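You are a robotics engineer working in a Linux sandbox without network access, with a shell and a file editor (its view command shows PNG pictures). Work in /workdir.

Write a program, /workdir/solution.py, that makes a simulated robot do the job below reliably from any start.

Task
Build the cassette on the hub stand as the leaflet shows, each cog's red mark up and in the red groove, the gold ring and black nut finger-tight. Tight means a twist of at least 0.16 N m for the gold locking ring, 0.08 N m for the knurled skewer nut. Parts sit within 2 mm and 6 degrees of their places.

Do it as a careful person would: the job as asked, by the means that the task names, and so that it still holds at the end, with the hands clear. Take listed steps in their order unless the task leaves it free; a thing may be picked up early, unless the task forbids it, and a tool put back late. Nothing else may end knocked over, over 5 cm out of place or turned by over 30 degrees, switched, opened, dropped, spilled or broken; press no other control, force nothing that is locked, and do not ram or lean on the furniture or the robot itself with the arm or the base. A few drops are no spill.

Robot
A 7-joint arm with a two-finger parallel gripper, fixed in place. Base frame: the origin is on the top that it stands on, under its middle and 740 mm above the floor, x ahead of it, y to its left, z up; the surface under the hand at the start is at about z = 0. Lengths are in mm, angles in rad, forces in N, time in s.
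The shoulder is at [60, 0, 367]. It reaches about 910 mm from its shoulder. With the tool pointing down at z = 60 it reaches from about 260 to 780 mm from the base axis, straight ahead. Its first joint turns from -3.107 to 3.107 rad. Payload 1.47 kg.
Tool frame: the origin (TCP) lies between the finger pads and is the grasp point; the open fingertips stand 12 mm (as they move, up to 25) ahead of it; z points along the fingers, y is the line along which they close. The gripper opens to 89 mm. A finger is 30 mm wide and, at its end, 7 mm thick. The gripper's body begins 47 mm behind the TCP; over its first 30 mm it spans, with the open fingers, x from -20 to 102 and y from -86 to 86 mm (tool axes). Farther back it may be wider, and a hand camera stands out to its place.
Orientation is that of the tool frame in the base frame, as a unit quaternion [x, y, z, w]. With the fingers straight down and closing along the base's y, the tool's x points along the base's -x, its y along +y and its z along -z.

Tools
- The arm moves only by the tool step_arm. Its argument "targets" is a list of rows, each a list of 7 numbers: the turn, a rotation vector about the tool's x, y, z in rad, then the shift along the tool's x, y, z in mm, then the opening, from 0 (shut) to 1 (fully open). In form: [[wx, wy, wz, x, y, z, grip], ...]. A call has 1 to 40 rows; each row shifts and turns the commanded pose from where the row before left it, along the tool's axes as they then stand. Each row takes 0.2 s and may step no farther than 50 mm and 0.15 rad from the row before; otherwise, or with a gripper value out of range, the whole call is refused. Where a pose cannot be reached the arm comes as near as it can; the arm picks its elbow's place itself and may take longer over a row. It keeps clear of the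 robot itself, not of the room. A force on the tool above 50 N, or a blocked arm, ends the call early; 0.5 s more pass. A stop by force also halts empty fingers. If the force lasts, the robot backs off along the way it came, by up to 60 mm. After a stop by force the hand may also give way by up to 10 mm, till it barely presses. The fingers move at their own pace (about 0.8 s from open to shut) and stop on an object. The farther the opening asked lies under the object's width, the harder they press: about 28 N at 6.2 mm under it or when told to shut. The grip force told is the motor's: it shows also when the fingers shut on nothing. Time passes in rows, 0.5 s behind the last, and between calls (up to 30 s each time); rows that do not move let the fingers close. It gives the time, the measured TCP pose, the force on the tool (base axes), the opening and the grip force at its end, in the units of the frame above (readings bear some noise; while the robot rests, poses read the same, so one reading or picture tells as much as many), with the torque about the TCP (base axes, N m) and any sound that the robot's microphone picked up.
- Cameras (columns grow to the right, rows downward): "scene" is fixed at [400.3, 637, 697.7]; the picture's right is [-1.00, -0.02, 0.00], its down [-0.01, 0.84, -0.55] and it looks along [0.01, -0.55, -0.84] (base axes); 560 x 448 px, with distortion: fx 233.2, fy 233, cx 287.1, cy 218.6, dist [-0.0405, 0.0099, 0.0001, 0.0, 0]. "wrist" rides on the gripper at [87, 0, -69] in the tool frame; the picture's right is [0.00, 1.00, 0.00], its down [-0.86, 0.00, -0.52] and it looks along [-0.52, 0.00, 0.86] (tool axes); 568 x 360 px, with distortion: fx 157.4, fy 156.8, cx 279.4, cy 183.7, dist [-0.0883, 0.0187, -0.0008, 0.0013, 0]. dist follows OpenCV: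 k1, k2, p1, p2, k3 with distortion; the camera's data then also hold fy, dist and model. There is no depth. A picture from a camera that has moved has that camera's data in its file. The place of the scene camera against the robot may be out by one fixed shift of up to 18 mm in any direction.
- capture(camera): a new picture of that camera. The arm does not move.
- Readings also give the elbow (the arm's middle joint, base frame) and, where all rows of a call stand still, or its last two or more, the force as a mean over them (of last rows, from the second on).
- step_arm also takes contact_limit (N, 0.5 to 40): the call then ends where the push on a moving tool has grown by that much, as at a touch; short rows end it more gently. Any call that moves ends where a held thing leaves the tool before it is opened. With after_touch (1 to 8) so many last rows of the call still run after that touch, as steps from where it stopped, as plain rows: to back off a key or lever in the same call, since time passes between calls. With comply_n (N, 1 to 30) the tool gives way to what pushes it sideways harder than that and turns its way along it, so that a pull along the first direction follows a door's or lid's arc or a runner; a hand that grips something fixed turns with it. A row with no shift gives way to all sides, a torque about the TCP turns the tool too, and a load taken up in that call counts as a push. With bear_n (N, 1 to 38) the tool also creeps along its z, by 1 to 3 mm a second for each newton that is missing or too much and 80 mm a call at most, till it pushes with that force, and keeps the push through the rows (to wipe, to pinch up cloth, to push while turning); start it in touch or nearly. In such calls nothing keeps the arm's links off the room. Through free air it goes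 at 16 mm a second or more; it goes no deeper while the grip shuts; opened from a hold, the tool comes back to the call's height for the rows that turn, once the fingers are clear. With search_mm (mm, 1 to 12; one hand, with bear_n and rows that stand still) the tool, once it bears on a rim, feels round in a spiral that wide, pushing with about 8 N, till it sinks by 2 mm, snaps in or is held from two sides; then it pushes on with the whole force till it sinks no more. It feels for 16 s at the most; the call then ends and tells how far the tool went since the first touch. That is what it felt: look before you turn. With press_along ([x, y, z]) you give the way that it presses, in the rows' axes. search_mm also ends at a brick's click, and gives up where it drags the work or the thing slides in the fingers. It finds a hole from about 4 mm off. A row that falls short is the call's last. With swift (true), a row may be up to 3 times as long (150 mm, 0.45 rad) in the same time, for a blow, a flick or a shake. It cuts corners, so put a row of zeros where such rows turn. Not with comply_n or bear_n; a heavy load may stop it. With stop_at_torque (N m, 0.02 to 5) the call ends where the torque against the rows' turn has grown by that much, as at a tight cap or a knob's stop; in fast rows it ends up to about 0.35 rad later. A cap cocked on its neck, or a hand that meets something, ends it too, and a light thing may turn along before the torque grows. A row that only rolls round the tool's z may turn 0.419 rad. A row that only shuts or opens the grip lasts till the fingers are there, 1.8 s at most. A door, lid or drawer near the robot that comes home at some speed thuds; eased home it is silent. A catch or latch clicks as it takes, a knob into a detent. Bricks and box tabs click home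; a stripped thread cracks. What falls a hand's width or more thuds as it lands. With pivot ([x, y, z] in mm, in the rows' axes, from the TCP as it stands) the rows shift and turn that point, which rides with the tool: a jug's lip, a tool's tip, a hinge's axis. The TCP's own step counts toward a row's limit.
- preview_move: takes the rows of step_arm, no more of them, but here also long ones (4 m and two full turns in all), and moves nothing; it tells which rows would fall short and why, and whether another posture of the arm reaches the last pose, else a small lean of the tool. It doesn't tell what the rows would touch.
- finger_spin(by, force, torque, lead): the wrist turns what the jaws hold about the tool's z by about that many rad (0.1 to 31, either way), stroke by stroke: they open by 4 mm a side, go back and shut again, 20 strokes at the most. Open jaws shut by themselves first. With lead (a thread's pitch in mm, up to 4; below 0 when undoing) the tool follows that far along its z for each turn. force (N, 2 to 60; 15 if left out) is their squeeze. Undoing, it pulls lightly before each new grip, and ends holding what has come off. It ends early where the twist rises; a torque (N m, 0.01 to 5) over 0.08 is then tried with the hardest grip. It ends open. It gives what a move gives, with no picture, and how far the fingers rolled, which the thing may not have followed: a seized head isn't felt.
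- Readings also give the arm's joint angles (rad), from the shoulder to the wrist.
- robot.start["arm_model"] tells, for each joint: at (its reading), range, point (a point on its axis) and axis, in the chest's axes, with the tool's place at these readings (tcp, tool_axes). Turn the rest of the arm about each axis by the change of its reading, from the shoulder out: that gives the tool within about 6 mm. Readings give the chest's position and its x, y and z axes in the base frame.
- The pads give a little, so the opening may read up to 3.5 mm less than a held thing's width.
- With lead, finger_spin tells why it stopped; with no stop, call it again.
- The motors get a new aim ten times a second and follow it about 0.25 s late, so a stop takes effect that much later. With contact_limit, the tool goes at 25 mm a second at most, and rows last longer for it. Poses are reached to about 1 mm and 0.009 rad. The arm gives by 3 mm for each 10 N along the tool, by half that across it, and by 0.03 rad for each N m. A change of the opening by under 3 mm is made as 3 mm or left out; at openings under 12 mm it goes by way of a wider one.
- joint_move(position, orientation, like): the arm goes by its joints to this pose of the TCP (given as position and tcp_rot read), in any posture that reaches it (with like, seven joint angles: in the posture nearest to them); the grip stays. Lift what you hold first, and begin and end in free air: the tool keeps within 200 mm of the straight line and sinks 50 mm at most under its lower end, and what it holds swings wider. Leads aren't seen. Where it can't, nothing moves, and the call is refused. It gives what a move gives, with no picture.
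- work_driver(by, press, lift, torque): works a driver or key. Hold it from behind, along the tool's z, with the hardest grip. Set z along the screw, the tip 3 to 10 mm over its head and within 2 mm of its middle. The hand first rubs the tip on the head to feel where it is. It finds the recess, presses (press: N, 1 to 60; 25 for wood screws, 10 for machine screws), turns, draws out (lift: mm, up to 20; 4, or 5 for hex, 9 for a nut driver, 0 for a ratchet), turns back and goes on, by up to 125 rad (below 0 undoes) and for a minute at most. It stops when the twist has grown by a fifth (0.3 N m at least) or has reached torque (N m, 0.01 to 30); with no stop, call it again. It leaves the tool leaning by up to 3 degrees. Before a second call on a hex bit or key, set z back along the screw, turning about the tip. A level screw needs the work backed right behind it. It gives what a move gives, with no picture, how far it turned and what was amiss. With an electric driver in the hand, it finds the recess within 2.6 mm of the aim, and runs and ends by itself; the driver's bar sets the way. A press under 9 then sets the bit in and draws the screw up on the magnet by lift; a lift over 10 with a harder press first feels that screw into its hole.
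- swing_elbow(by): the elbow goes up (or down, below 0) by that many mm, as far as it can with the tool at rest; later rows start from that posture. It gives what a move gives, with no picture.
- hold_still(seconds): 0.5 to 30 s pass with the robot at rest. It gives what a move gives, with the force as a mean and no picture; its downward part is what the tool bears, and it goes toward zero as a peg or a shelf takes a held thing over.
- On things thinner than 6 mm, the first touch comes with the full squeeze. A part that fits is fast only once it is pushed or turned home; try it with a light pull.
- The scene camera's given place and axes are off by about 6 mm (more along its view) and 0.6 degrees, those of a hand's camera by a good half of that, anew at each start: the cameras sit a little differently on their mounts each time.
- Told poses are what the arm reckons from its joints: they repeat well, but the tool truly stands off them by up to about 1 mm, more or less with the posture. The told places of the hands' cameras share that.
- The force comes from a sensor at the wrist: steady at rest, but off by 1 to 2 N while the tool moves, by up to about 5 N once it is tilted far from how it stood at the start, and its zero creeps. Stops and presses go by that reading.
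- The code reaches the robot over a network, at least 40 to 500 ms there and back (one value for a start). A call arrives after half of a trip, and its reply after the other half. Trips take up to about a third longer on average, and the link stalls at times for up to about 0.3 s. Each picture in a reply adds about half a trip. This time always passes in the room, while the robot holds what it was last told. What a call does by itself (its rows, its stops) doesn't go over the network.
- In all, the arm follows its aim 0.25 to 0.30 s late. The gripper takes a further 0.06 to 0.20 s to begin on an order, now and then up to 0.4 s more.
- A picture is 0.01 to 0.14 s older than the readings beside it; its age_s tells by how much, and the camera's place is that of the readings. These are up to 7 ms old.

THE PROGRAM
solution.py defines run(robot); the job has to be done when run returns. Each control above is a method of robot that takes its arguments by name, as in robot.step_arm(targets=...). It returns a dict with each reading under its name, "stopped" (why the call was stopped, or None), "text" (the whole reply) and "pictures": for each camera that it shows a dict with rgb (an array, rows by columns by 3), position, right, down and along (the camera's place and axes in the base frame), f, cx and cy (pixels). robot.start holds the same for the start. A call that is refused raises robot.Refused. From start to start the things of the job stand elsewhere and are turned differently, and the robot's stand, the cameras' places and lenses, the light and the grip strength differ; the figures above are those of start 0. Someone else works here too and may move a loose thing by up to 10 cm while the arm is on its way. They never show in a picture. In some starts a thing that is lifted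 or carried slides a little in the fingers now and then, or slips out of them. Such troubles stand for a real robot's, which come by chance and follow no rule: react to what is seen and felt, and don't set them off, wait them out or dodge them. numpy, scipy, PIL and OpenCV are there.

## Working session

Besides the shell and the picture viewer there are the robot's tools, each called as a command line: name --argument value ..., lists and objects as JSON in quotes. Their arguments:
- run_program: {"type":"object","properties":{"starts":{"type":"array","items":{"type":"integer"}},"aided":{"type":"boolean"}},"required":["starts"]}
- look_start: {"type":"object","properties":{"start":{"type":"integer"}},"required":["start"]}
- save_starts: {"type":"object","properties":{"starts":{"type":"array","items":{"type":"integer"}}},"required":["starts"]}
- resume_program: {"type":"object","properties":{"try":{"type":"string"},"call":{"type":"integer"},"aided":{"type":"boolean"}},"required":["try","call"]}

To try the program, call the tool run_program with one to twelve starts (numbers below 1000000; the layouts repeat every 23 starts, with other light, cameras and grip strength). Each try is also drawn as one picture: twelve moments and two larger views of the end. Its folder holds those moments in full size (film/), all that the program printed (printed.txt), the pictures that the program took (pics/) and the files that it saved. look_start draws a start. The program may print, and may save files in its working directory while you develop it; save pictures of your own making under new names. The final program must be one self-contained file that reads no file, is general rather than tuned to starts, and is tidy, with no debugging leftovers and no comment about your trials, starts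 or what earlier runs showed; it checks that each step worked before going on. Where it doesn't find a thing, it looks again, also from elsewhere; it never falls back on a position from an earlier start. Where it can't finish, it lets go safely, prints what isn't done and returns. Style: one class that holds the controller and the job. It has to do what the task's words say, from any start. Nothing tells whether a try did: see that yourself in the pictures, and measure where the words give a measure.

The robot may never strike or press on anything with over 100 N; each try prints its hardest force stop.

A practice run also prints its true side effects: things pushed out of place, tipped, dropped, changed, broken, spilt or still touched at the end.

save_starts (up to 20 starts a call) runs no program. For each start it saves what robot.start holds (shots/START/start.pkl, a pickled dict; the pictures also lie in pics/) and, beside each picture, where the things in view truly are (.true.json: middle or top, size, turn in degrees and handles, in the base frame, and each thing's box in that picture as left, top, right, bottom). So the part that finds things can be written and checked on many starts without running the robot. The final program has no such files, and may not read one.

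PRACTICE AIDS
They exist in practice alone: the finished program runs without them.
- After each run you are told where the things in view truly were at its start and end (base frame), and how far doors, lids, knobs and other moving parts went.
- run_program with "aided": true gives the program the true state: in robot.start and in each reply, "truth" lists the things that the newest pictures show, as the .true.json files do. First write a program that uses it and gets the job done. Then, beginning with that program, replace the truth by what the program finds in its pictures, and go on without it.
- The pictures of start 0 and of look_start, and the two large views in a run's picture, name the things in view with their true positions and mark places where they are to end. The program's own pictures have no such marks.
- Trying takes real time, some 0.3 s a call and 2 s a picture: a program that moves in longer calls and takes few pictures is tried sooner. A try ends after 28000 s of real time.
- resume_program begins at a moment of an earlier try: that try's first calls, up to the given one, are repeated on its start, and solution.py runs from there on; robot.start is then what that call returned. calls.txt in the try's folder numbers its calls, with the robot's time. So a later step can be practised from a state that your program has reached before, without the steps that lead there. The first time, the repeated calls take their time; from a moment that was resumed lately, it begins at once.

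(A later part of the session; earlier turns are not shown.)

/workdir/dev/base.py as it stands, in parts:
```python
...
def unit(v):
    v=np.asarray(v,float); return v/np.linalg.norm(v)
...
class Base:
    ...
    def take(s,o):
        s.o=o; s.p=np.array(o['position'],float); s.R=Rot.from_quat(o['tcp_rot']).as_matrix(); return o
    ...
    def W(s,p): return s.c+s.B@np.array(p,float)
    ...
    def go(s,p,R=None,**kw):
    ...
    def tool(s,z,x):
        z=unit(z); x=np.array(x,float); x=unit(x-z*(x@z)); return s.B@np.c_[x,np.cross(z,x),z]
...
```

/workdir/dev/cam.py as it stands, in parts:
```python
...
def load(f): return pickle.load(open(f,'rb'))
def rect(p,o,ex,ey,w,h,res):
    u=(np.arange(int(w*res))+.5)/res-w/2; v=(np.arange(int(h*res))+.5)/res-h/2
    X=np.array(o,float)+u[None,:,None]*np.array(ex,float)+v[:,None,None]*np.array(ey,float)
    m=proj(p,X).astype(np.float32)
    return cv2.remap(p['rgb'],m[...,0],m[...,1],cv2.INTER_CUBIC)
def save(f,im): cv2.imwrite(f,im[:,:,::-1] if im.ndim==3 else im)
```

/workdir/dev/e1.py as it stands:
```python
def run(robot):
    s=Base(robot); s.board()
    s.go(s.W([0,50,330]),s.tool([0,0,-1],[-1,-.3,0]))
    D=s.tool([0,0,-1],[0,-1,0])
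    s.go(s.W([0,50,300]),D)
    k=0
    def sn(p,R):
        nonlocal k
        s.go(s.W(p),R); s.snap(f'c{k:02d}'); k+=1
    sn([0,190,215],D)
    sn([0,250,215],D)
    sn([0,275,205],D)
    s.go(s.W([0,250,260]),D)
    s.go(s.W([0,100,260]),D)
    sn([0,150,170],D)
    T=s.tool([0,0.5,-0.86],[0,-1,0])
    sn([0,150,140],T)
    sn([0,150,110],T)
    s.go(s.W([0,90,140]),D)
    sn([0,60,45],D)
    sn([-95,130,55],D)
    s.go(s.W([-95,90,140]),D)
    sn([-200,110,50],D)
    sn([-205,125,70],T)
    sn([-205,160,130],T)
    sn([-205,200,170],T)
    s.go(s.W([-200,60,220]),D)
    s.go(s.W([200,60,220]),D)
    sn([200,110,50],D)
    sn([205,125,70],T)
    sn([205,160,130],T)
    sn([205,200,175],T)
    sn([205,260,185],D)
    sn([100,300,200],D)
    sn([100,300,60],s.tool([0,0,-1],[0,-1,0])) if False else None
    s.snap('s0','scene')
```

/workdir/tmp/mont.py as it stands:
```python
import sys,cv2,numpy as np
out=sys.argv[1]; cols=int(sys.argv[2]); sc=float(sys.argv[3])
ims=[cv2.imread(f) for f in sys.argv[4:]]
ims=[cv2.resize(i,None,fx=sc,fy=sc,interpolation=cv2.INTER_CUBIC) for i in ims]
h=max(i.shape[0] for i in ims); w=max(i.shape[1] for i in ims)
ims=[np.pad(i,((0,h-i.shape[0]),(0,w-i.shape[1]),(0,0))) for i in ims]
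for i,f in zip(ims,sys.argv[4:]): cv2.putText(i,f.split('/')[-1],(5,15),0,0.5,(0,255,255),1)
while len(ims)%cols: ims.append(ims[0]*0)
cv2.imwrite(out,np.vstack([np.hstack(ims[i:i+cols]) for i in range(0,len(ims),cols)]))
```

run_program --starts '[4]' --aided true

```text
start 4: the program ran to its end; ended at 33 s after 45 calls; force stops 0; side effects: none; picture: runs/007_start4/film.png
truly, at the start (base frame, mm): cog spacer middle [266.0, 85.0, 24.0], turned 2.0 degrees; thirty two tooth cog middle [698.0, 349.0, 78.0], turned -178.0 degrees; cog spacer middle [344.0, 87.0, 24.0], turned 2.0 degrees; twenty eight tooth cog middle [289.0, 338.0, 70.0], turned -178.0 degrees; cog spacer middle [422.0, 89.0, 24.0], turned 2.0 degrees; twenty four tooth cog middle [700.0, 302.0, 62.0], turned -178.0 degrees; cog spacer middle [500.0, 91.0, 24.0], turned 2.0 degrees; twenty one tooth cog middle [290.0, 291.0, 56.0], turned -178.0 degrees; cog spacer middle [578.0, 94.0, 24.0], turned 2.0 degrees; eighteen tooth cog middle [291.0, 244.0, 50.0], turned -178.0 degrees; cog spacer middle [656.0, 96.0, 24.0], turned 2.0 degrees; sixteen tooth cog middle [701.0, 255.0, 46.0], turned -178.0 degrees; cog spacer middle [734.0, 98.0, 24.0], turned 2.0 degrees; fourteen tooth cog middle [698.0, 177.0, 21.0], turned -23.0 degrees; twelve tooth cog middle [298.0, 166.0, 22.0], turned 42.0 degrees; gold locking ring middle [403.0, 159.0, 25.0], turned 2.0 degrees
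truly, at the end (base frame, mm): cog spacer middle [266.0, 85.0, 24.0], turned 2.0 degrees; thirty two tooth cog middle [698.0, 349.0, 78.0], turned -178.0 degrees; cog spacer middle [344.0, 87.0, 24.0], turned 2.0 degrees; twenty eight tooth cog middle [289.0, 338.0, 70.0], turned -178.0 degrees; cog spacer middle [422.0, 89.0, 24.0], turned 2.0 degrees; twenty four tooth cog middle [700.0, 302.0, 62.0], turned -178.0 degrees; cog spacer middle [500.0, 91.0, 24.0], turned 2.0 degrees; twenty one tooth cog middle [290.0, 291.0, 56.0], turned -178.0 degrees; cog spacer middle [578.0, 94.0, 24.0], turned 2.0 degrees; eighteen tooth cog middle [291.0, 244.0, 50.0], turned -178.0 degrees; cog spacer middle [656.0, 96.0, 24.0], turned 2.0 degrees; sixteen tooth cog middle [701.0, 255.0, 46.0], turned -178.0 degrees; cog spacer middle [734.0, 98.0, 24.0], turned 2.0 degrees; fourteen tooth cog middle [698.0, 177.0, 21.0], turned -23.0 degrees; twelve tooth cog middle [298.0, 166.0, 22.0], turned 42.0 degrees; gold locking ring middle [403.0, 159.0, 25.0], turned 2.0 degrees
-0.93, 1.99, -1.562, 2.258, -3.056] []
go [402.5 178.8 140. ] -> [492.  163.7 290.4] err [ 89.46 -15.06 150.4 ] [-0.0015  0.0071 -0.412 ] F [-0.1, -0.2, 0.0] stop None q [2.519, -1.855, -0.913, 1.995, -1.58, 2.281, -3.054] []
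go [297.  195.8  50. ] -> [463.9 166.7 254.1] err [166.88 -29.13 204.1 ] [-0.0044  0.0127 -0.3532] F [-0.1, -0.2, 0.0] stop None q [2.407, -1.868, -1.038, 2.131, -1.543, 2.18, -3.061] []
go [291.6 210.7  70. ] -> [459.4 167.5 249. ] err [167.79 -43.19 179.  ] [-0.5138  0.0931 -0.338 ] F [-0.1, -0.1, -0.3] stop None q [2.388, -1.888, -1.047, 2.159, -1.546, 2.168, -3.058] []
go [290.6 245.7 130. ] -> [431.9 180.7 231.5] err [141.26 -64.97 101.5 ] [-0.4409  0.0783 -0.2906] F [-0.2, 0.0, -0.3] stop None q [2.344, -2.018, -1.063, 2.292, -1.592, 2.149, -3.063] []
go [289.5 285.7 170. ] -> [401.8 203.  220.4] err [112.27 -82.66  50.4 ] [-0.3566  0.0668 -0.2442] F [-0.3, -0.2, -0.2] stop None q [2.255, -2.018, -1.157, 2.407, -1.573, 2.002, -3.056] []
go [298.4 145.9 220. ] -> [374.9 190.2 220.5] err [76.49 44.35  0.5 ] [ 0.1246  0.0074 -0.1934] F [-0.3, 0.1, -0.4] stop None q [2.225, -2.019, -1.15, 2.484, -1.532, 2.051, -3.063] []
go [698.3 157.  220. ] -> [377.6 190.8 221.2] err [-320.66   33.84    1.2 ] [ 0.1232  0.0088 -0.1935] F [-0.1, -0.2, -0.2] stop None q [2.231, -2.014, -1.148, 2.473, -1.531, 2.049, -3.065] []
go [696.9 206.9  50. ] -> [380.6 191.5 219.7] err [-316.27  -15.44  169.7 ] [ 0.1162  0.0073 -0.2035] F [0.0, -0.5, -0.5] stop None q [2.243, -2.018, -1.147, 2.463, -1.543, 2.061, -3.06] []
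go [701.5 222.1  70. ] -> [382.  191.9 219.9] err [-319.45  -30.17  149.9 ] [-0.4113  0.0445 -0.197 ] F [-0.3, -0.4, -0.4] stop None q [2.248, -2.016, -1.147, 2.459, -1.545, 2.059, -3.06] []
go [700.5 257.1 130. ] -> [383.7 193.3 218.4] err [-316.78  -63.76   88.4 ] [-0.4113  0.0445 -0.197 ] F [-0.1, -0.2, -0.2] stop None q [2.251, -2.014, -1.152, 2.452, -1.55, 2.056, -3.063] []
go [699.4 297.  175. ] -> [386.  195.8 218.4] err [-313.37 -101.24   43.4 ] [-0.4028  0.0495 -0.2044] F [-0.2, -0.3, -0.3] stop None q [2.255, -2.014, -1.154, 2.445, -1.555, 2.047, -3.06] []
go [697.7 357.  185. ] -> [394.3 201.9 218.7] err [-303.4  -155.12   33.7 ] [ 0.1148  0.0058 -0.2119] F [-0.2, -0.2, -0.3] stop None q [2.297, -2.019, -1.141, 2.412, -1.578, 2.066, -3.061] []
go [591.6 394.1 200. ] -> [400.4 209.2 218.7] err [-191.23 -184.89   18.7 ] [ 0.1048  0.01   -0.2148] F [-0.2, -0.1, -0.3] stop None q [2.344, -2.016, -1.133, 2.372, -1.59, 2.08, -3.058] []
```

```bash
cd /workdir; cat runs/007_start4/printed.txt | cut -c1-220 | head -12; cat > tmp/t2.py <<'E'
import pickle,numpy as np
for i in range(23):
    s=pickle.load(open(f'shots/{i}/start.pkl','rb'))
    print(i,s['position'],s['tcp_rot'],s['joint angles'])
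E
python3 tmp/t2.py
```

```text
go [498.6 141.4 330. ] -> [498.8 140.7 330.1] err [ 0.19 -0.71  0.1 ] [-0.0026  0.0036 -0.0018] F [0.1, 0.2, -0.3] stop None q [1.904, -0.401, -1.44, 2.042, -0.431, 1.196, -2.813] []
go [498.6 141.4 300. ] -> [498.5 141.3 310. ] err [-0.11 -0.11 10.  ] [ 0.0029 -0.0028 -0.4453] F [-0.1, -0.2, -0.1] stop None q [2.433, -1.754, -0.937, 1.977, -1.496, 2.218, -3.063] []
go [494.7 281.4 215. ] -> [498.2 144.7 307.8] err [   3.48 -136.66   92.8 ] [ 0.0043  0.0015 -0.4364] F [-0.2, -0.1, -0.2] stop None q [2.525, -1.861, -0.845, 1.974, -1.588, 2.339, -3.063] []
go [493.1 341.3 215. ] -> [497.7 147.4 304.8] err [   4.64 -193.93   89.8 ] [ 0.0029  0.     -0.4381] F [-0.1, -0.2, 0.0] stop None q [2.525, -1.864, -0.853, 1.977, -1.592, 2.334, -3.058] []
go [492.4 366.3 205. ] -> [496.9 151.4 301.8] err [   4.54 -214.92   96.8 ] [-0.0015  0.0071 -0.4292] F [0.0, -0.2, 0.0] stop None q [2.532, -1.864, -0.862, 1.972, -1.59, 2.33, -3.06] []
go [493.1 341.3 260. ] -> [495.4 161.5 298.3] err [   2.34 -179.83   38.3 ] [-0.0016  0.01   -0.4192] F [-0.1, -0.1, -0.1] stop None q [2.576, -1.892, -0.843, 1.97, -1.621, 2.354, -3.056] []
go [497.2 191.4 260. ] -> [495.5 161.1 298.5] err [ -1.72 -30.29  38.5 ] [-0.0015  0.0071 -0.4192] F [-0.1, -0.1, -0.1] stop None q [2.576, -1.892, -0.843, 1.97, -1.621, 2.354, -3.056] []
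go [495.8 241.4 170. ] -> [495.8 161.2 297.4] err [-3.000e-02 -8.017e+01  1.274e+02] [-0.0015  0.0071 -0.412 ] F [-0.2, -0.2, 0.0] stop None q [2.527, -1.84, -0.901, 1.972, -1.574, 2.288, -3.063] []
go [495.8 241.4 140. ] -> [495.7 161.2 297.4] err [-1.300e-01 -8.017e+01  1.574e+02] [-0.5235  0.1037 -0.3998] F [-0.2, -0.1, 0.0] stop None q [2.527, -1.84, -0.899, 1.972, -1.574, 2.288, -3.063] []
go [495.8 241.4 110. ] -> [495.5 162.3 296.3] err [ -0.33 -79.07 186.3 ] [-0.5235  0.1037 -0.3998] F [-0.1, -0.1, -0.1] stop None q [2.527, -1.841, -0.902, 1.974, -1.574, 2.286, -3.061] []
go [497.5 181.4 140. ] -> [495.5 162.3 296.4] err [ -2.   -19.09 156.4 ] [-0.0015  0.0071 -0.412 ] F [0.0, -0.1, -0.1] stop None q [2.527, -1.841, -0.902, 1.974, -1.574, 2.286, -3.061] []
go [498.3 151.4  45. ] -> [495.6 161.9 295.5] err [ -2.73  10.49 250.5 ] [-0.0016  0.01   -0.412 ] F [-0.1, -0.1, -0.2] stop None q [2.525, -1.843, -0.904, 1.976, -1.576, 2.285, -3.063] []
0 [116.2, 390.8, 368.9] [0.0, 1.0, 0.0, 0.0] [1.302, -0.278, 0.113, 2.204, 0.033, 1.213, -1.742]
1 [278.3, -293.8, 360.9] [0.0, 1.0, 0.0, 0.0] [-1.028, -0.374, 0.084, 2.311, 0.033, 1.203, 2.18]
2 [433.8, -161.9, 309.4] [-0.002, 1.0, -0.001, 0.0] [-0.874, -0.206, 0.442, 2.292, 0.099, 1.038, 2.648]
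3 [453.6, -246.8, 352.8] [0.0, 1.0, 0.001, 0.0] [-0.056, -0.035, -0.497, 2.0, -0.016, 1.175, 2.595]
4 [462.7, 4.2, 280.8] [0.0, 1.0, 0.0, 0.0] [1.37, -0.578, -1.234, 2.325, -0.613, 1.114, -2.646]
5 [383.8, -359.0, 366.3] [0.0, 1.0, 0.0, 0.0] [-0.812, 0.023, -0.026, 1.901, 0.0, 1.218, 2.304]
6 [461.3, 35.4, 287.6] [0.0, 1.0, 0.0, 0.0] [1.468, -0.621, -1.23, 2.307, -0.642, 1.157, -2.539]
7 [177.7, 453.2, 319.8] [0.0, 1.0, 0.0, 0.0] [1.203, 0.005, 0.115, 2.056, 0.0, 1.08, -1.824]
8 [458.0, -68.7, 319.1] [-0.002, 1.0, 0.0, 0.0] [-1.71, -0.93, 1.196, 2.215, 0.85, 1.447, 2.276]
9 [446.5, 118.9, 281.8] [0.0, 1.0, 0.0, -0.001] [1.609, -0.496, -1.208, 2.323, -0.531, 1.075, -2.423]
10 [346.1, 126.3, 367.9] [0.0, 1.0, 0.001, 0.0] [0.976, -0.641, -0.445, 2.431, -0.269, 1.311, -2.461]
11 [468.8, -201.6, 352.1] [0.0, 1.0, 0.0, 0.0] [-0.602, -0.061, 0.141, 2.037, 0.009, 1.166, 2.676]
12 [452.4, 270.8, 368.7] [-0.001, 1.0, 0.0, 0.001] [0.478, -0.002, 0.126, 1.922, 0.0, 1.22, -2.538]
13 [351.5, -224.9, 298.5] [0.002, 1.0, 0.0, 0.0] [-0.932, -0.319, 0.258, 2.442, 0.094, 1.012, 2.409]
14 [283.0, 251.0, 318.1] [0.0, 1.0, 0.0, 0.0] [0.71, -0.454, 0.122, 2.499, 0.059, 1.094, -2.349]
15 [442.2, -137.2, 347.5] [0.0, 1.0, -0.001, 0.0] [-1.838, -0.833, 1.148, 2.161, 0.747, 1.447, 2.171]
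16 [332.1, -250.4, 290.0] [0.0, 1.0, 0.0, 0.0] [-0.841, -0.293, 0.093, 2.452, 0.031, 0.981, 2.372]
17 [356.1, 356.4, 320.4] [0.001, 1.0, 0.0, 0.0] [0.782, -0.014, 0.096, 2.075, 0.002, 1.079, -2.264]
18 [457.2, 72.3, 368.7] [0.001, 1.0, -0.001, 0.0] [1.614, -0.754, -1.1, 2.129, -0.663, 1.449, -2.391]
19 [341.6, -316.3, 313.9] [-0.001, 1.0, -0.001, 0.001] [-0.916, -0.14, 0.07, 2.232, 0.012, 1.045, 2.286]
20 [452.1, -99.6, 278.4] [0.0, 1.0, 0.0, 0.0] [-1.805, -0.951, 1.285, 2.281, 0.923, 1.367, 2.173]
21 [188.7, 367.8, 318.3] [0.0, 1.0, 0.001, 0.001] [1.131, -0.258, 0.096, 2.335, 0.028, 1.063, -1.93]
22 [271.9, -307.6, 301.6] [0.0, 1.0, 0.0, 0.0] [-1.056, -0.295, 0.082, 2.419, 0.028, 1.018, 2.15]
```

```bash
cd /workdir; cat >> dev/base.py <<'E'
    def fk(s,q):
        m=s.r.start['arm_model']; R=np.eye(3); t=np.zeros(3); ax=[]; pt=[]
        for i in range(7):
            a=unit(m['axis'][i]); c=np.array(m['point'][i],float)
            ax.append(R@a); pt.append(R@c+t)
            Q=Rot.from_rotvec(a*(q[i]-m['at'][i])).as_matrix()
            t=t+R@(c-Q@c); R=R@Q
        C=np.array(s.r.start['chest position'])
        return R@np.array(m['tcp'])+t+C,R@np.array(m['tool_axes']).T,np.array(ax),np.array(pt)+C
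    def ik(s,p,R,q0,pull=None):
        q=np.array(q0,float); pull=q.copy() if pull is None else np.array(pull); lim=np.array(s.r.start['arm_model']['range'])
        for it in range(120):
            P,Q,ax,pt=s.fk(q)
            e=np.r_[(p-P)/300,Rot.from_matrix(R@Q.T).as_rotvec()]
            J=np.r_[np.cross(ax,P-pt).T/300,ax.T]
            Ji=J.T@np.linalg.inv(J@J.T+1e-3*np.eye(6))
            dq=Ji@e+(0.2*(np.eye(7)-Ji@J)@(pull-q) if it<100 else 0)
            q=np.clip(q+dq*min(1,0.3/max(1e-9,abs(dq).max())),lim[:,0]+.05,lim[:,1]-.05)
        return q,np.linalg.norm(e)*300
    def jump(s,p,R,like=None):
        if like is None:
            az=np.arctan2(p[1],p[0]-60); yaw=np.arctan2(R[1,0],R[0,0])
            like=[az,0.1,0,2,0,1,(az-yaw+np.pi)%(2*np.pi)-np.pi]
        q,e=s.ik(p,R,like)
        o=s.take(s.r.joint_move(position=[float(x) for x in p],orientation=[float(x) for x in Rot.from_matrix(R).as_quat()],like=[float(x) for x in q]))
        print('jump',p.round(1),'->',s.p,'q',q.round(2),round(e,1),o['joint angles'],o['stopped'])
        return o
E
python3 - <<'E'
s=open('/workdir/dev/e1.py').read()
s=s.replace("    s.go(s.W([0,50,330]),s.tool([0,0,-1],[-1,-.3,0]))\n","").replace("s.go(s.W([0,50,300]),D)","s.jump(s.W([0,50,300]),D)")
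open('/workdir/dev/e1.py','w').write(s)
E
cat dev/base.py dev/e1.py > solution.py
```

```text
(no output)
```

run_program --starts '[4]' --aided true

```text
start 4: the program ran to its end; ended at 46 s after 44 calls; force stops 0; side effects: none; picture: runs/008_start4/film.png
truly, at the start (base frame, mm): cog spacer middle [266.0, 85.0, 24.0], turned 2.0 degrees; thirty two tooth cog middle [698.0, 349.0, 78.0], turned -178.0 degrees; cog spacer middle [344.0, 87.0, 24.0], turned 2.0 degrees; twenty eight tooth cog middle [289.0, 338.0, 70.0], turned -178.0 degrees; cog spacer middle [422.0, 89.0, 24.0], turned 2.0 degrees; twenty four tooth cog middle [700.0, 302.0, 62.0], turned -178.0 degrees; cog spacer middle [500.0, 91.0, 24.0], turned 2.0 degrees; twenty one tooth cog middle [290.0, 291.0, 56.0], turned -178.0 degrees; cog spacer middle [578.0, 94.0, 24.0], turned 2.0 degrees; eighteen tooth cog middle [291.0, 244.0, 50.0], turned -178.0 degrees; cog spacer middle [656.0, 96.0, 24.0], turned 2.0 degrees; sixteen tooth cog middle [701.0, 255.0, 46.0], turned -178.0 degrees; cog spacer middle [734.0, 98.0, 24.0], turned 2.0 degrees; fourteen tooth cog middle [698.0, 177.0, 21.0], turned -23.0 degrees; twelve tooth cog middle [298.0, 166.0, 22.0], turned 42.0 degrees; gold locking ring middle [403.0, 159.0, 25.0], turned 2.0 degrees
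truly, at the end (base frame, mm): cog spacer middle [266.0, 85.0, 24.0], turned 2.0 degrees; thirty two tooth cog middle [698.0, 349.0, 78.0], turned -178.0 degrees; cog spacer middle [344.0, 87.0, 24.0], turned 2.0 degrees; twenty eight tooth cog middle [289.0, 338.0, 70.0], turned -178.0 degrees; cog spacer middle [422.0, 89.0, 24.0], turned 2.0 degrees; twenty four tooth cog middle [700.0, 302.0, 62.0], turned -178.0 degrees; cog spacer middle [500.0, 91.0, 24.0], turned 2.0 degrees; twenty one tooth cog middle [290.0, 291.0, 56.0], turned -178.0 degrees; cog spacer middle [578.0, 94.0, 24.0], turned 2.0 degrees; eighteen tooth cog middle [291.0, 244.0, 50.0], turned -178.0 degrees; cog spacer middle [656.0, 96.0, 24.0], turned 2.0 degrees; sixteen tooth cog middle [701.0, 255.0, 46.0], turned -178.0 degrees; cog spacer middle [734.0, 98.0, 24.0], turned 2.0 degrees; fourteen tooth cog middle [698.0, 177.0, 21.0], turned -23.0 degrees; twelve tooth cog middle [298.0, 166.0, 22.0], turned 42.0 degrees; gold locking ring middle [403.0, 159.0, 25.0], turned 2.0 degrees
 ] [ 0.0029 -0.0084  0.0005] F [-0.3, -0.4, -0.5] stop None q [0.735, 0.424, -0.131, 2.47, 0.204, 0.248, 1.96] []
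go [402.5 178.8 140. ] -> [402.7 178.4 140.5] err [ 0.16 -0.36  0.5 ] [0.     0.     0.0062] F [0.1, -0.3, -0.3] stop None q [0.742, 0.103, -0.255, 2.553, 0.058, 0.49, 1.974] []
go [297.  195.8  50. ] -> [297.5 197.2  50. ] err [0.48 1.37 0.  ] [-0.0015  0.0042 -0.0051] F [0.0, -0.2, -0.1] stop None q [0.81, 0.288, -0.059, 2.782, 0.236, 0.077, 2.066] []
go [291.6 210.7  70. ] -> [291.9 210.7  70.4] err [0.29 0.01 0.4 ] [-0.0003 -0.0006  0.0072] F [-0.9, -0.4, -0.6] stop None q [-0.75, 0.688, 1.098, 2.93, 0.321, -0.26, 1.424] []
go [290.6 245.7 130. ] -> [290.5 244.5 129.7] err [-0.14 -1.17 -0.3 ] [-0.0003 -0.0012 -0.0017] F [-0.7, -0.3, -0.6] stop None q [-0.791, 0.941, 1.573, 2.69, 1.655, -0.508, 0.384] []
go [289.5 285.7 170. ] -> [289.1 285.7 170.2] err [-0.43  0.04  0.2 ] [-0.0017 -0.0026 -0.0021] F [-0.6, -0.3, -0.8] stop None q [-0.675, 0.949, 1.676, 2.573, 1.812, -0.606, 0.367] []
go [298.4 145.9 220. ] -> [299.1 146.2 219.5] err [ 0.69  0.35 -0.5 ] [0.007  0.0043 0.0005] F [0.0, -0.1, -0.3] stop None q [-0.757, 0.93, 1.784, 2.466, 2.149, -1.194, 0.072] []
go [698.3 157.  220. ] -> [605.4 154.1 220.4] err [-92.86  -2.86   0.4 ] [-0.0014 -0.0014  0.0033] F [-0.1, 0.1, -0.4] stop None q [0.063, 1.337, 1.288, 0.548, 1.929, -1.627, -1.014] []
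go [696.9 206.9  50. ] -> [607.2 155.  217.8] err [-89.67 -51.94 167.8 ] [-0.0014 -0.0043  0.0033] F [-0.1, -0.1, -0.1] stop None q [0.093, 1.353, 1.293, 0.487, 1.911, -1.632, -1.042] []
go [701.5 222.1  70. ] -> [610.8 157.8 210.7] err [-90.65 -64.27 140.7 ] [-0.498  -0.0254 -0.0026] F [0.0, -0.1, -0.2] stop None q [0.08, 1.382, 1.382, 0.487, 1.843, -1.627, -1.04] []
go [700.5 257.1 130. ] -> [611.5 158.9 209.9] err [-88.98 -98.16  79.9 ] [-0.4894 -0.0284 -0.002 ] F [-0.1, 0.0, 0.0] stop None q [0.087, 1.386, 1.389, 0.468, 1.84, -1.625, -1.051] []
go [699.4 297.  175. ] -> [612.3 162.7 208.8] err [ -87.07 -134.34   33.8 ] [-0.4795 -0.032  -0.0045] F [-0.2, -0.2, -0.2] stop None q [0.094, 1.391, 1.407, 0.457, 1.827, -1.621, -1.052] []
go [697.7 357.  185. ] -> [611.9 164.4 208.8] err [ -85.8  -192.62   23.8 ] [ 0.0469 -0.0177  0.0005] F [-0.2, -0.2, -0.1] stop None q [0.098, 1.393, 1.41, 0.457, 1.822, -1.621, -1.047] []
go [591.6 394.1 200. ] -> [609.1 173.1 208.5] err [  17.47 -220.99    8.5 ] [ 0.0455 -0.0163  0.0005] F [-0.2, -0.2, -0.2] stop None q [0.086, 1.401, 1.471, 0.511, 1.77, -1.63, -1.0] []
```

```bash
cd /workdir/runs/008_start4; python3 ../../tmp/mont.py ../../tmp/v.png 2 1.6 c0[0-5].png;  python3 ../../tmp/mont.py ../../tmp/v2.png 2 1.6 c0[6-9].png c1[01].png
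```

```text
(no output)
```

View /workdir/tmp/v.png

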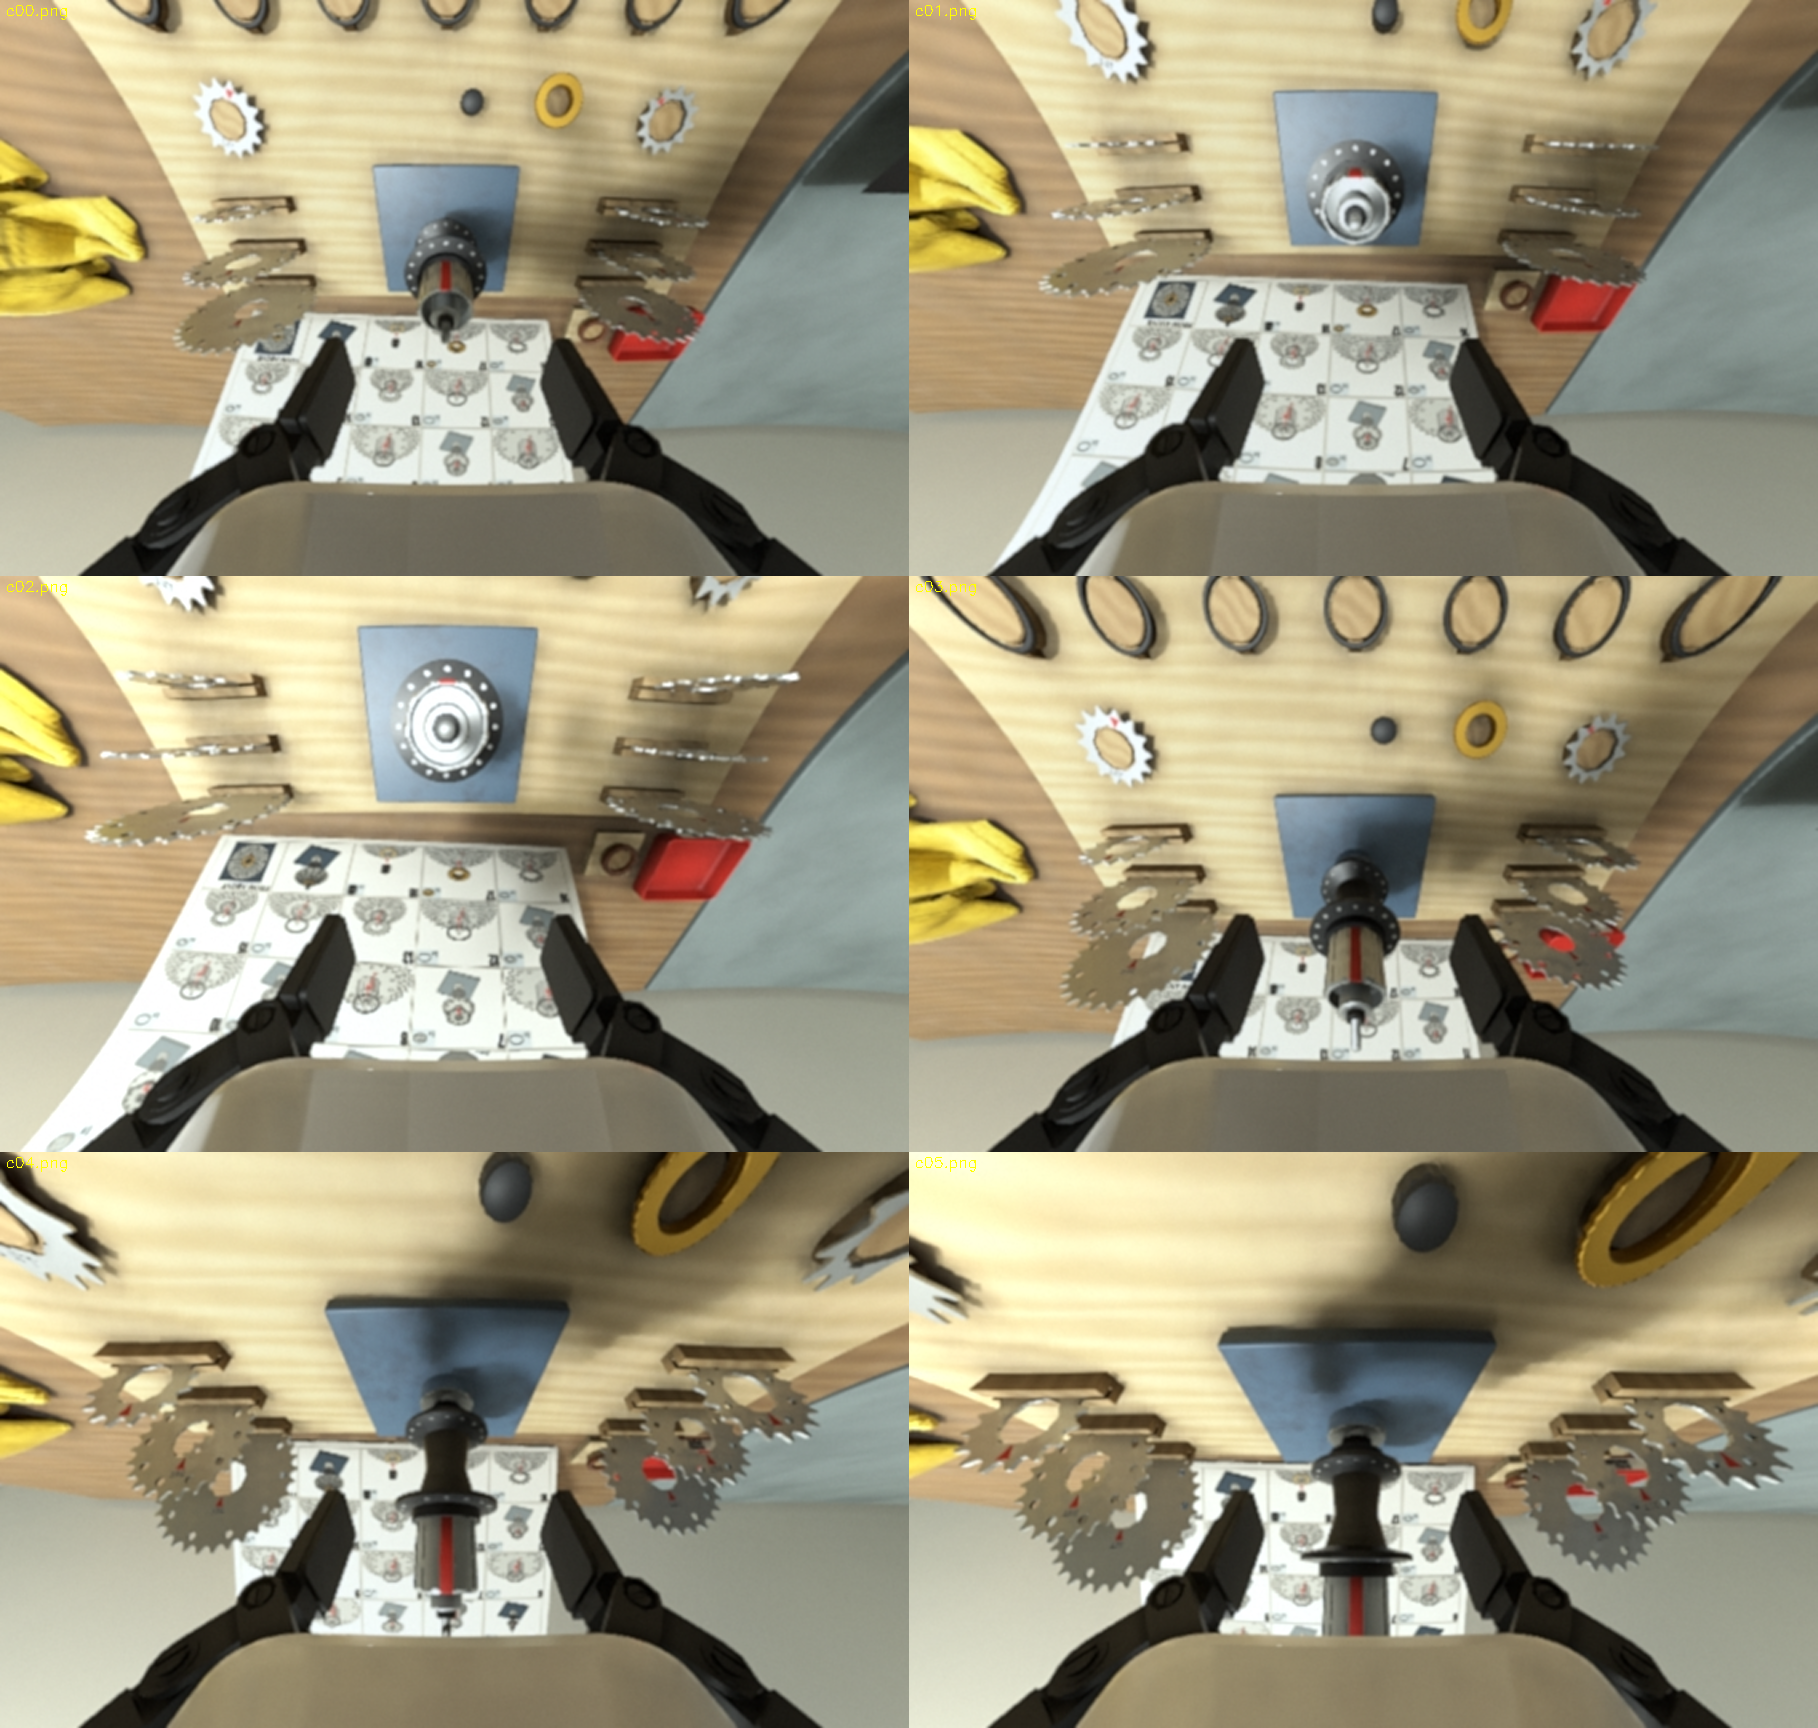

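View /workdir/tmp/v2.png

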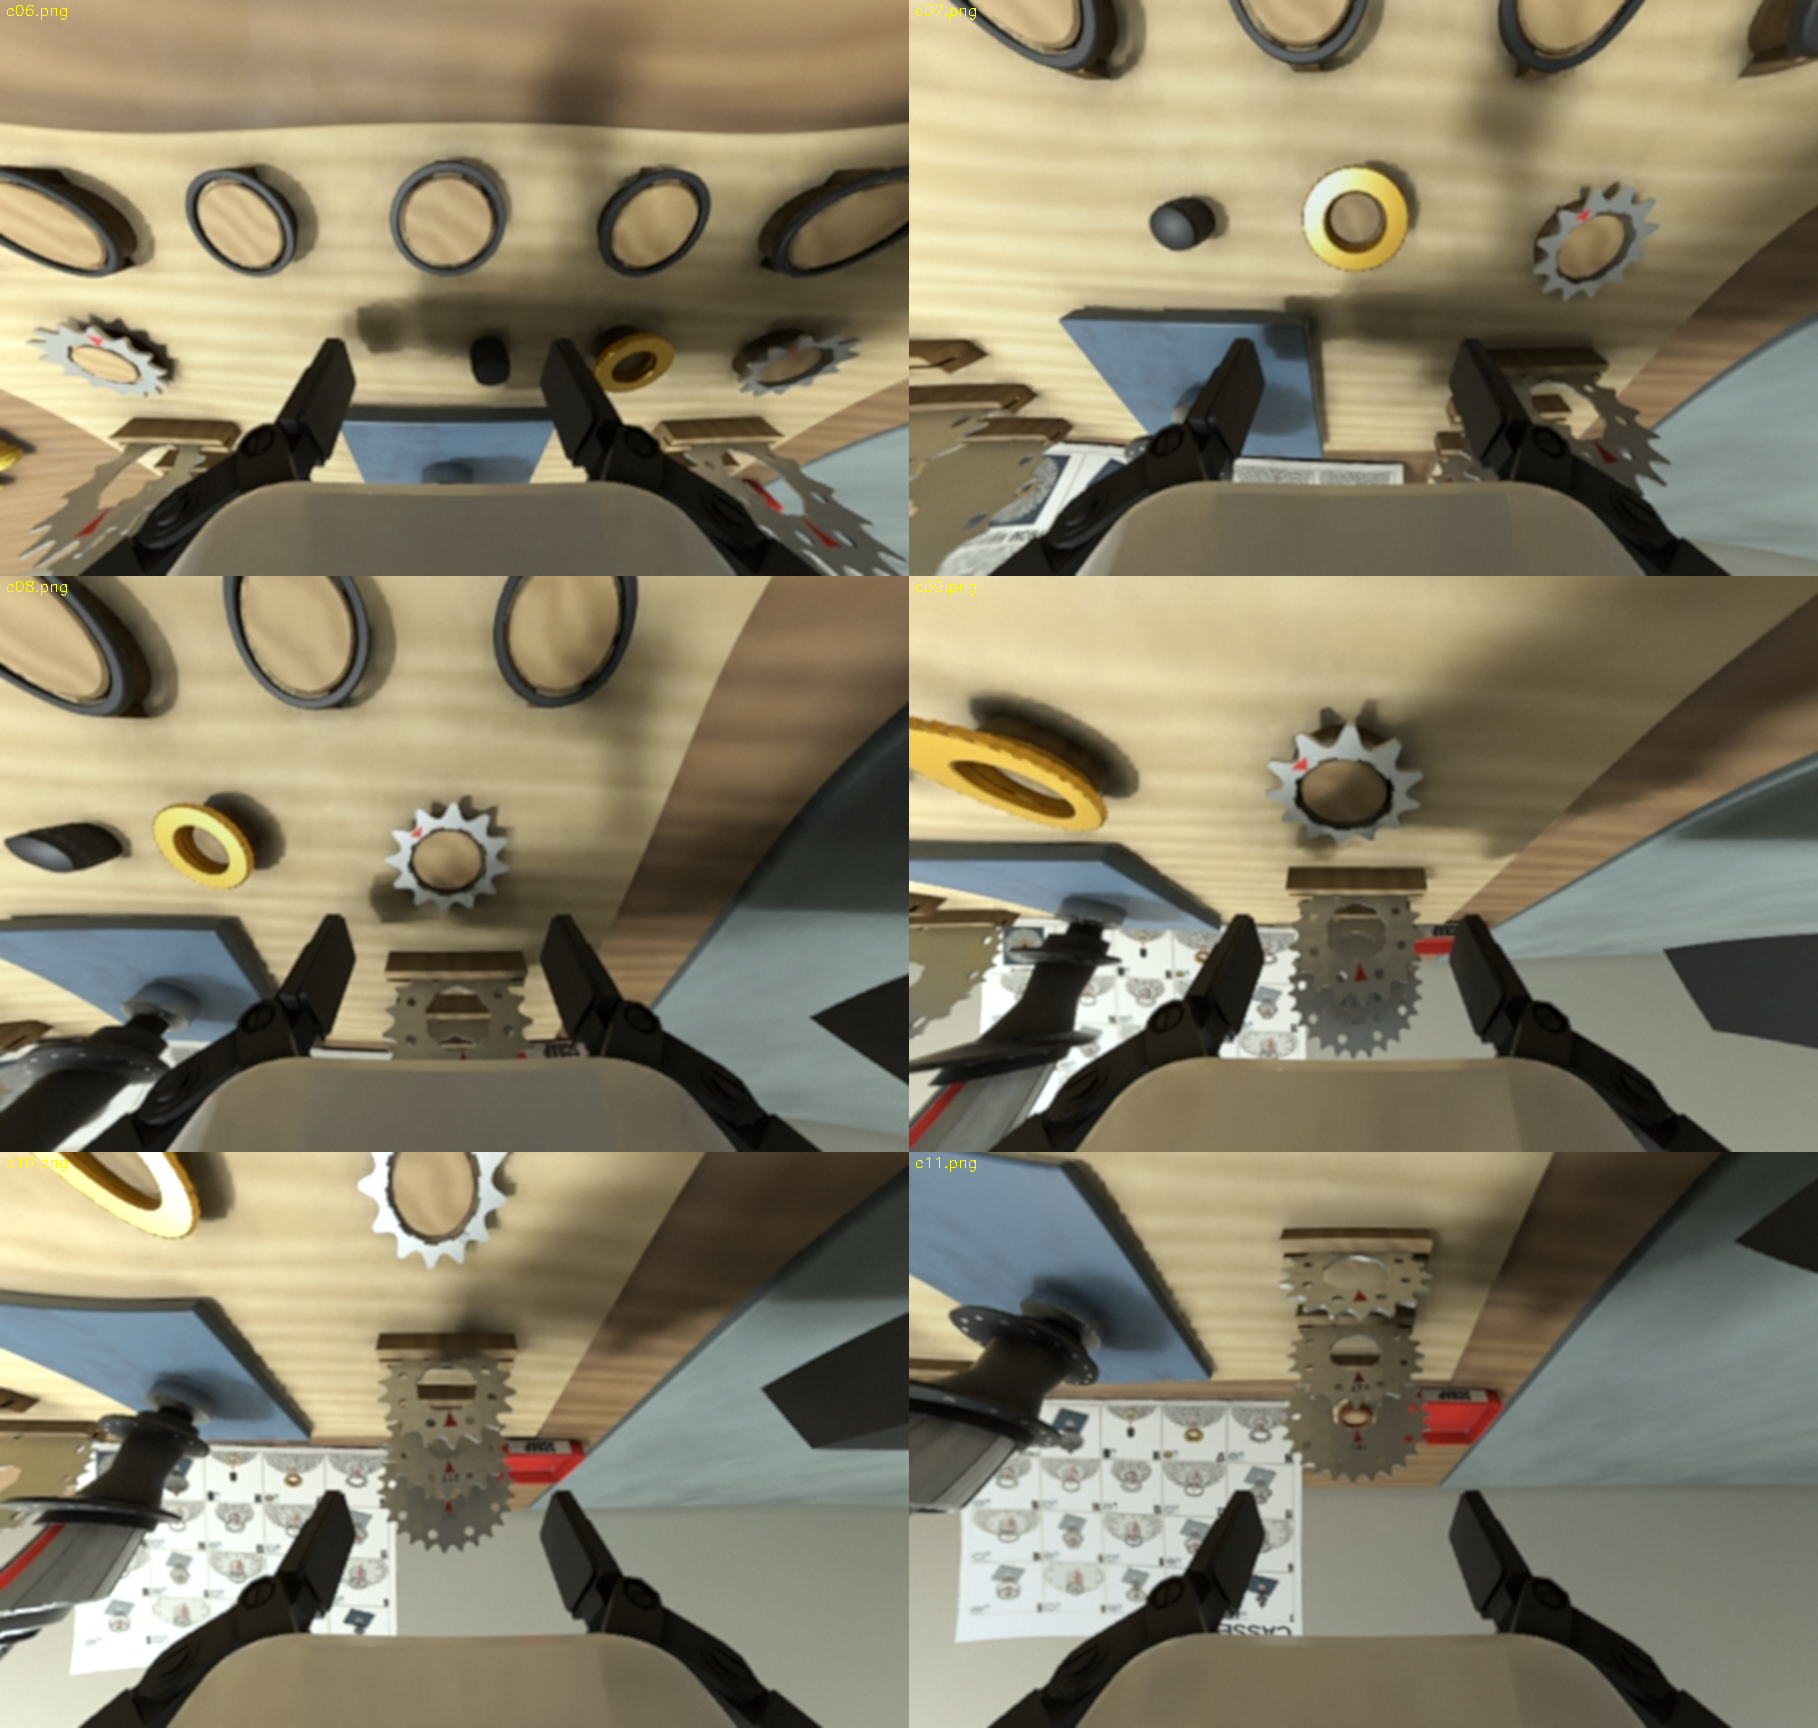

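```bash
cd /workdir; cat > tmp/l.py <<'E'
import sys; sys.path.insert(0,'dev')
from cam import *
b=[load(f'runs/008_start4/c{i:02d}.pkl') for i in range(12)]
B,c=b[0]['B'],b[0]['c']
def v(i,o,ex,ey,w,h,res,grid=10):
    im=rect(b[i]['pic'],c+B@np.array(o,float),B@np.array(ex,float),B@np.array(ey,float),w,h,res).copy()
    for k in range(-20,21):
        x=int((w/2+k*grid)*res); y=int((h/2+k*grid)*res)
        cv2.line(im,(x,0),(x,12 if k else 30),(255,0,255),1); cv2.line(im,(0,y),(12 if k else 30,y),(255,0,255),1)
    return im
X,Y,Z=np.eye(3)
r1=np.hstack([v(2,(0,190,158),X,-Y,60,60,10),v(1,(0,190,158),X,-Y,60,60,10),v(6,(0,0,25),X,-Y,60,60,10)])
r2=np.hstack([v(8,(-200,80,25),X,-Y,60,60,10),v(7,(-95,70,30),X,-Y,60,60,10),v(9,(-205,157,50),X,-Z,100,100,6)])
r3=np.hstack([v(4,(0,190,140),X,-Z,100,100,6),v(3,(0,190,140),X,-Z,100,100,6),v(5,(0,190,100),X,-Z,100,100,6)])
save('tmp/v.png',np.vstack([r1,r2,r3]))
E
python3 tmp/l.py
```

```text
(no output)
```

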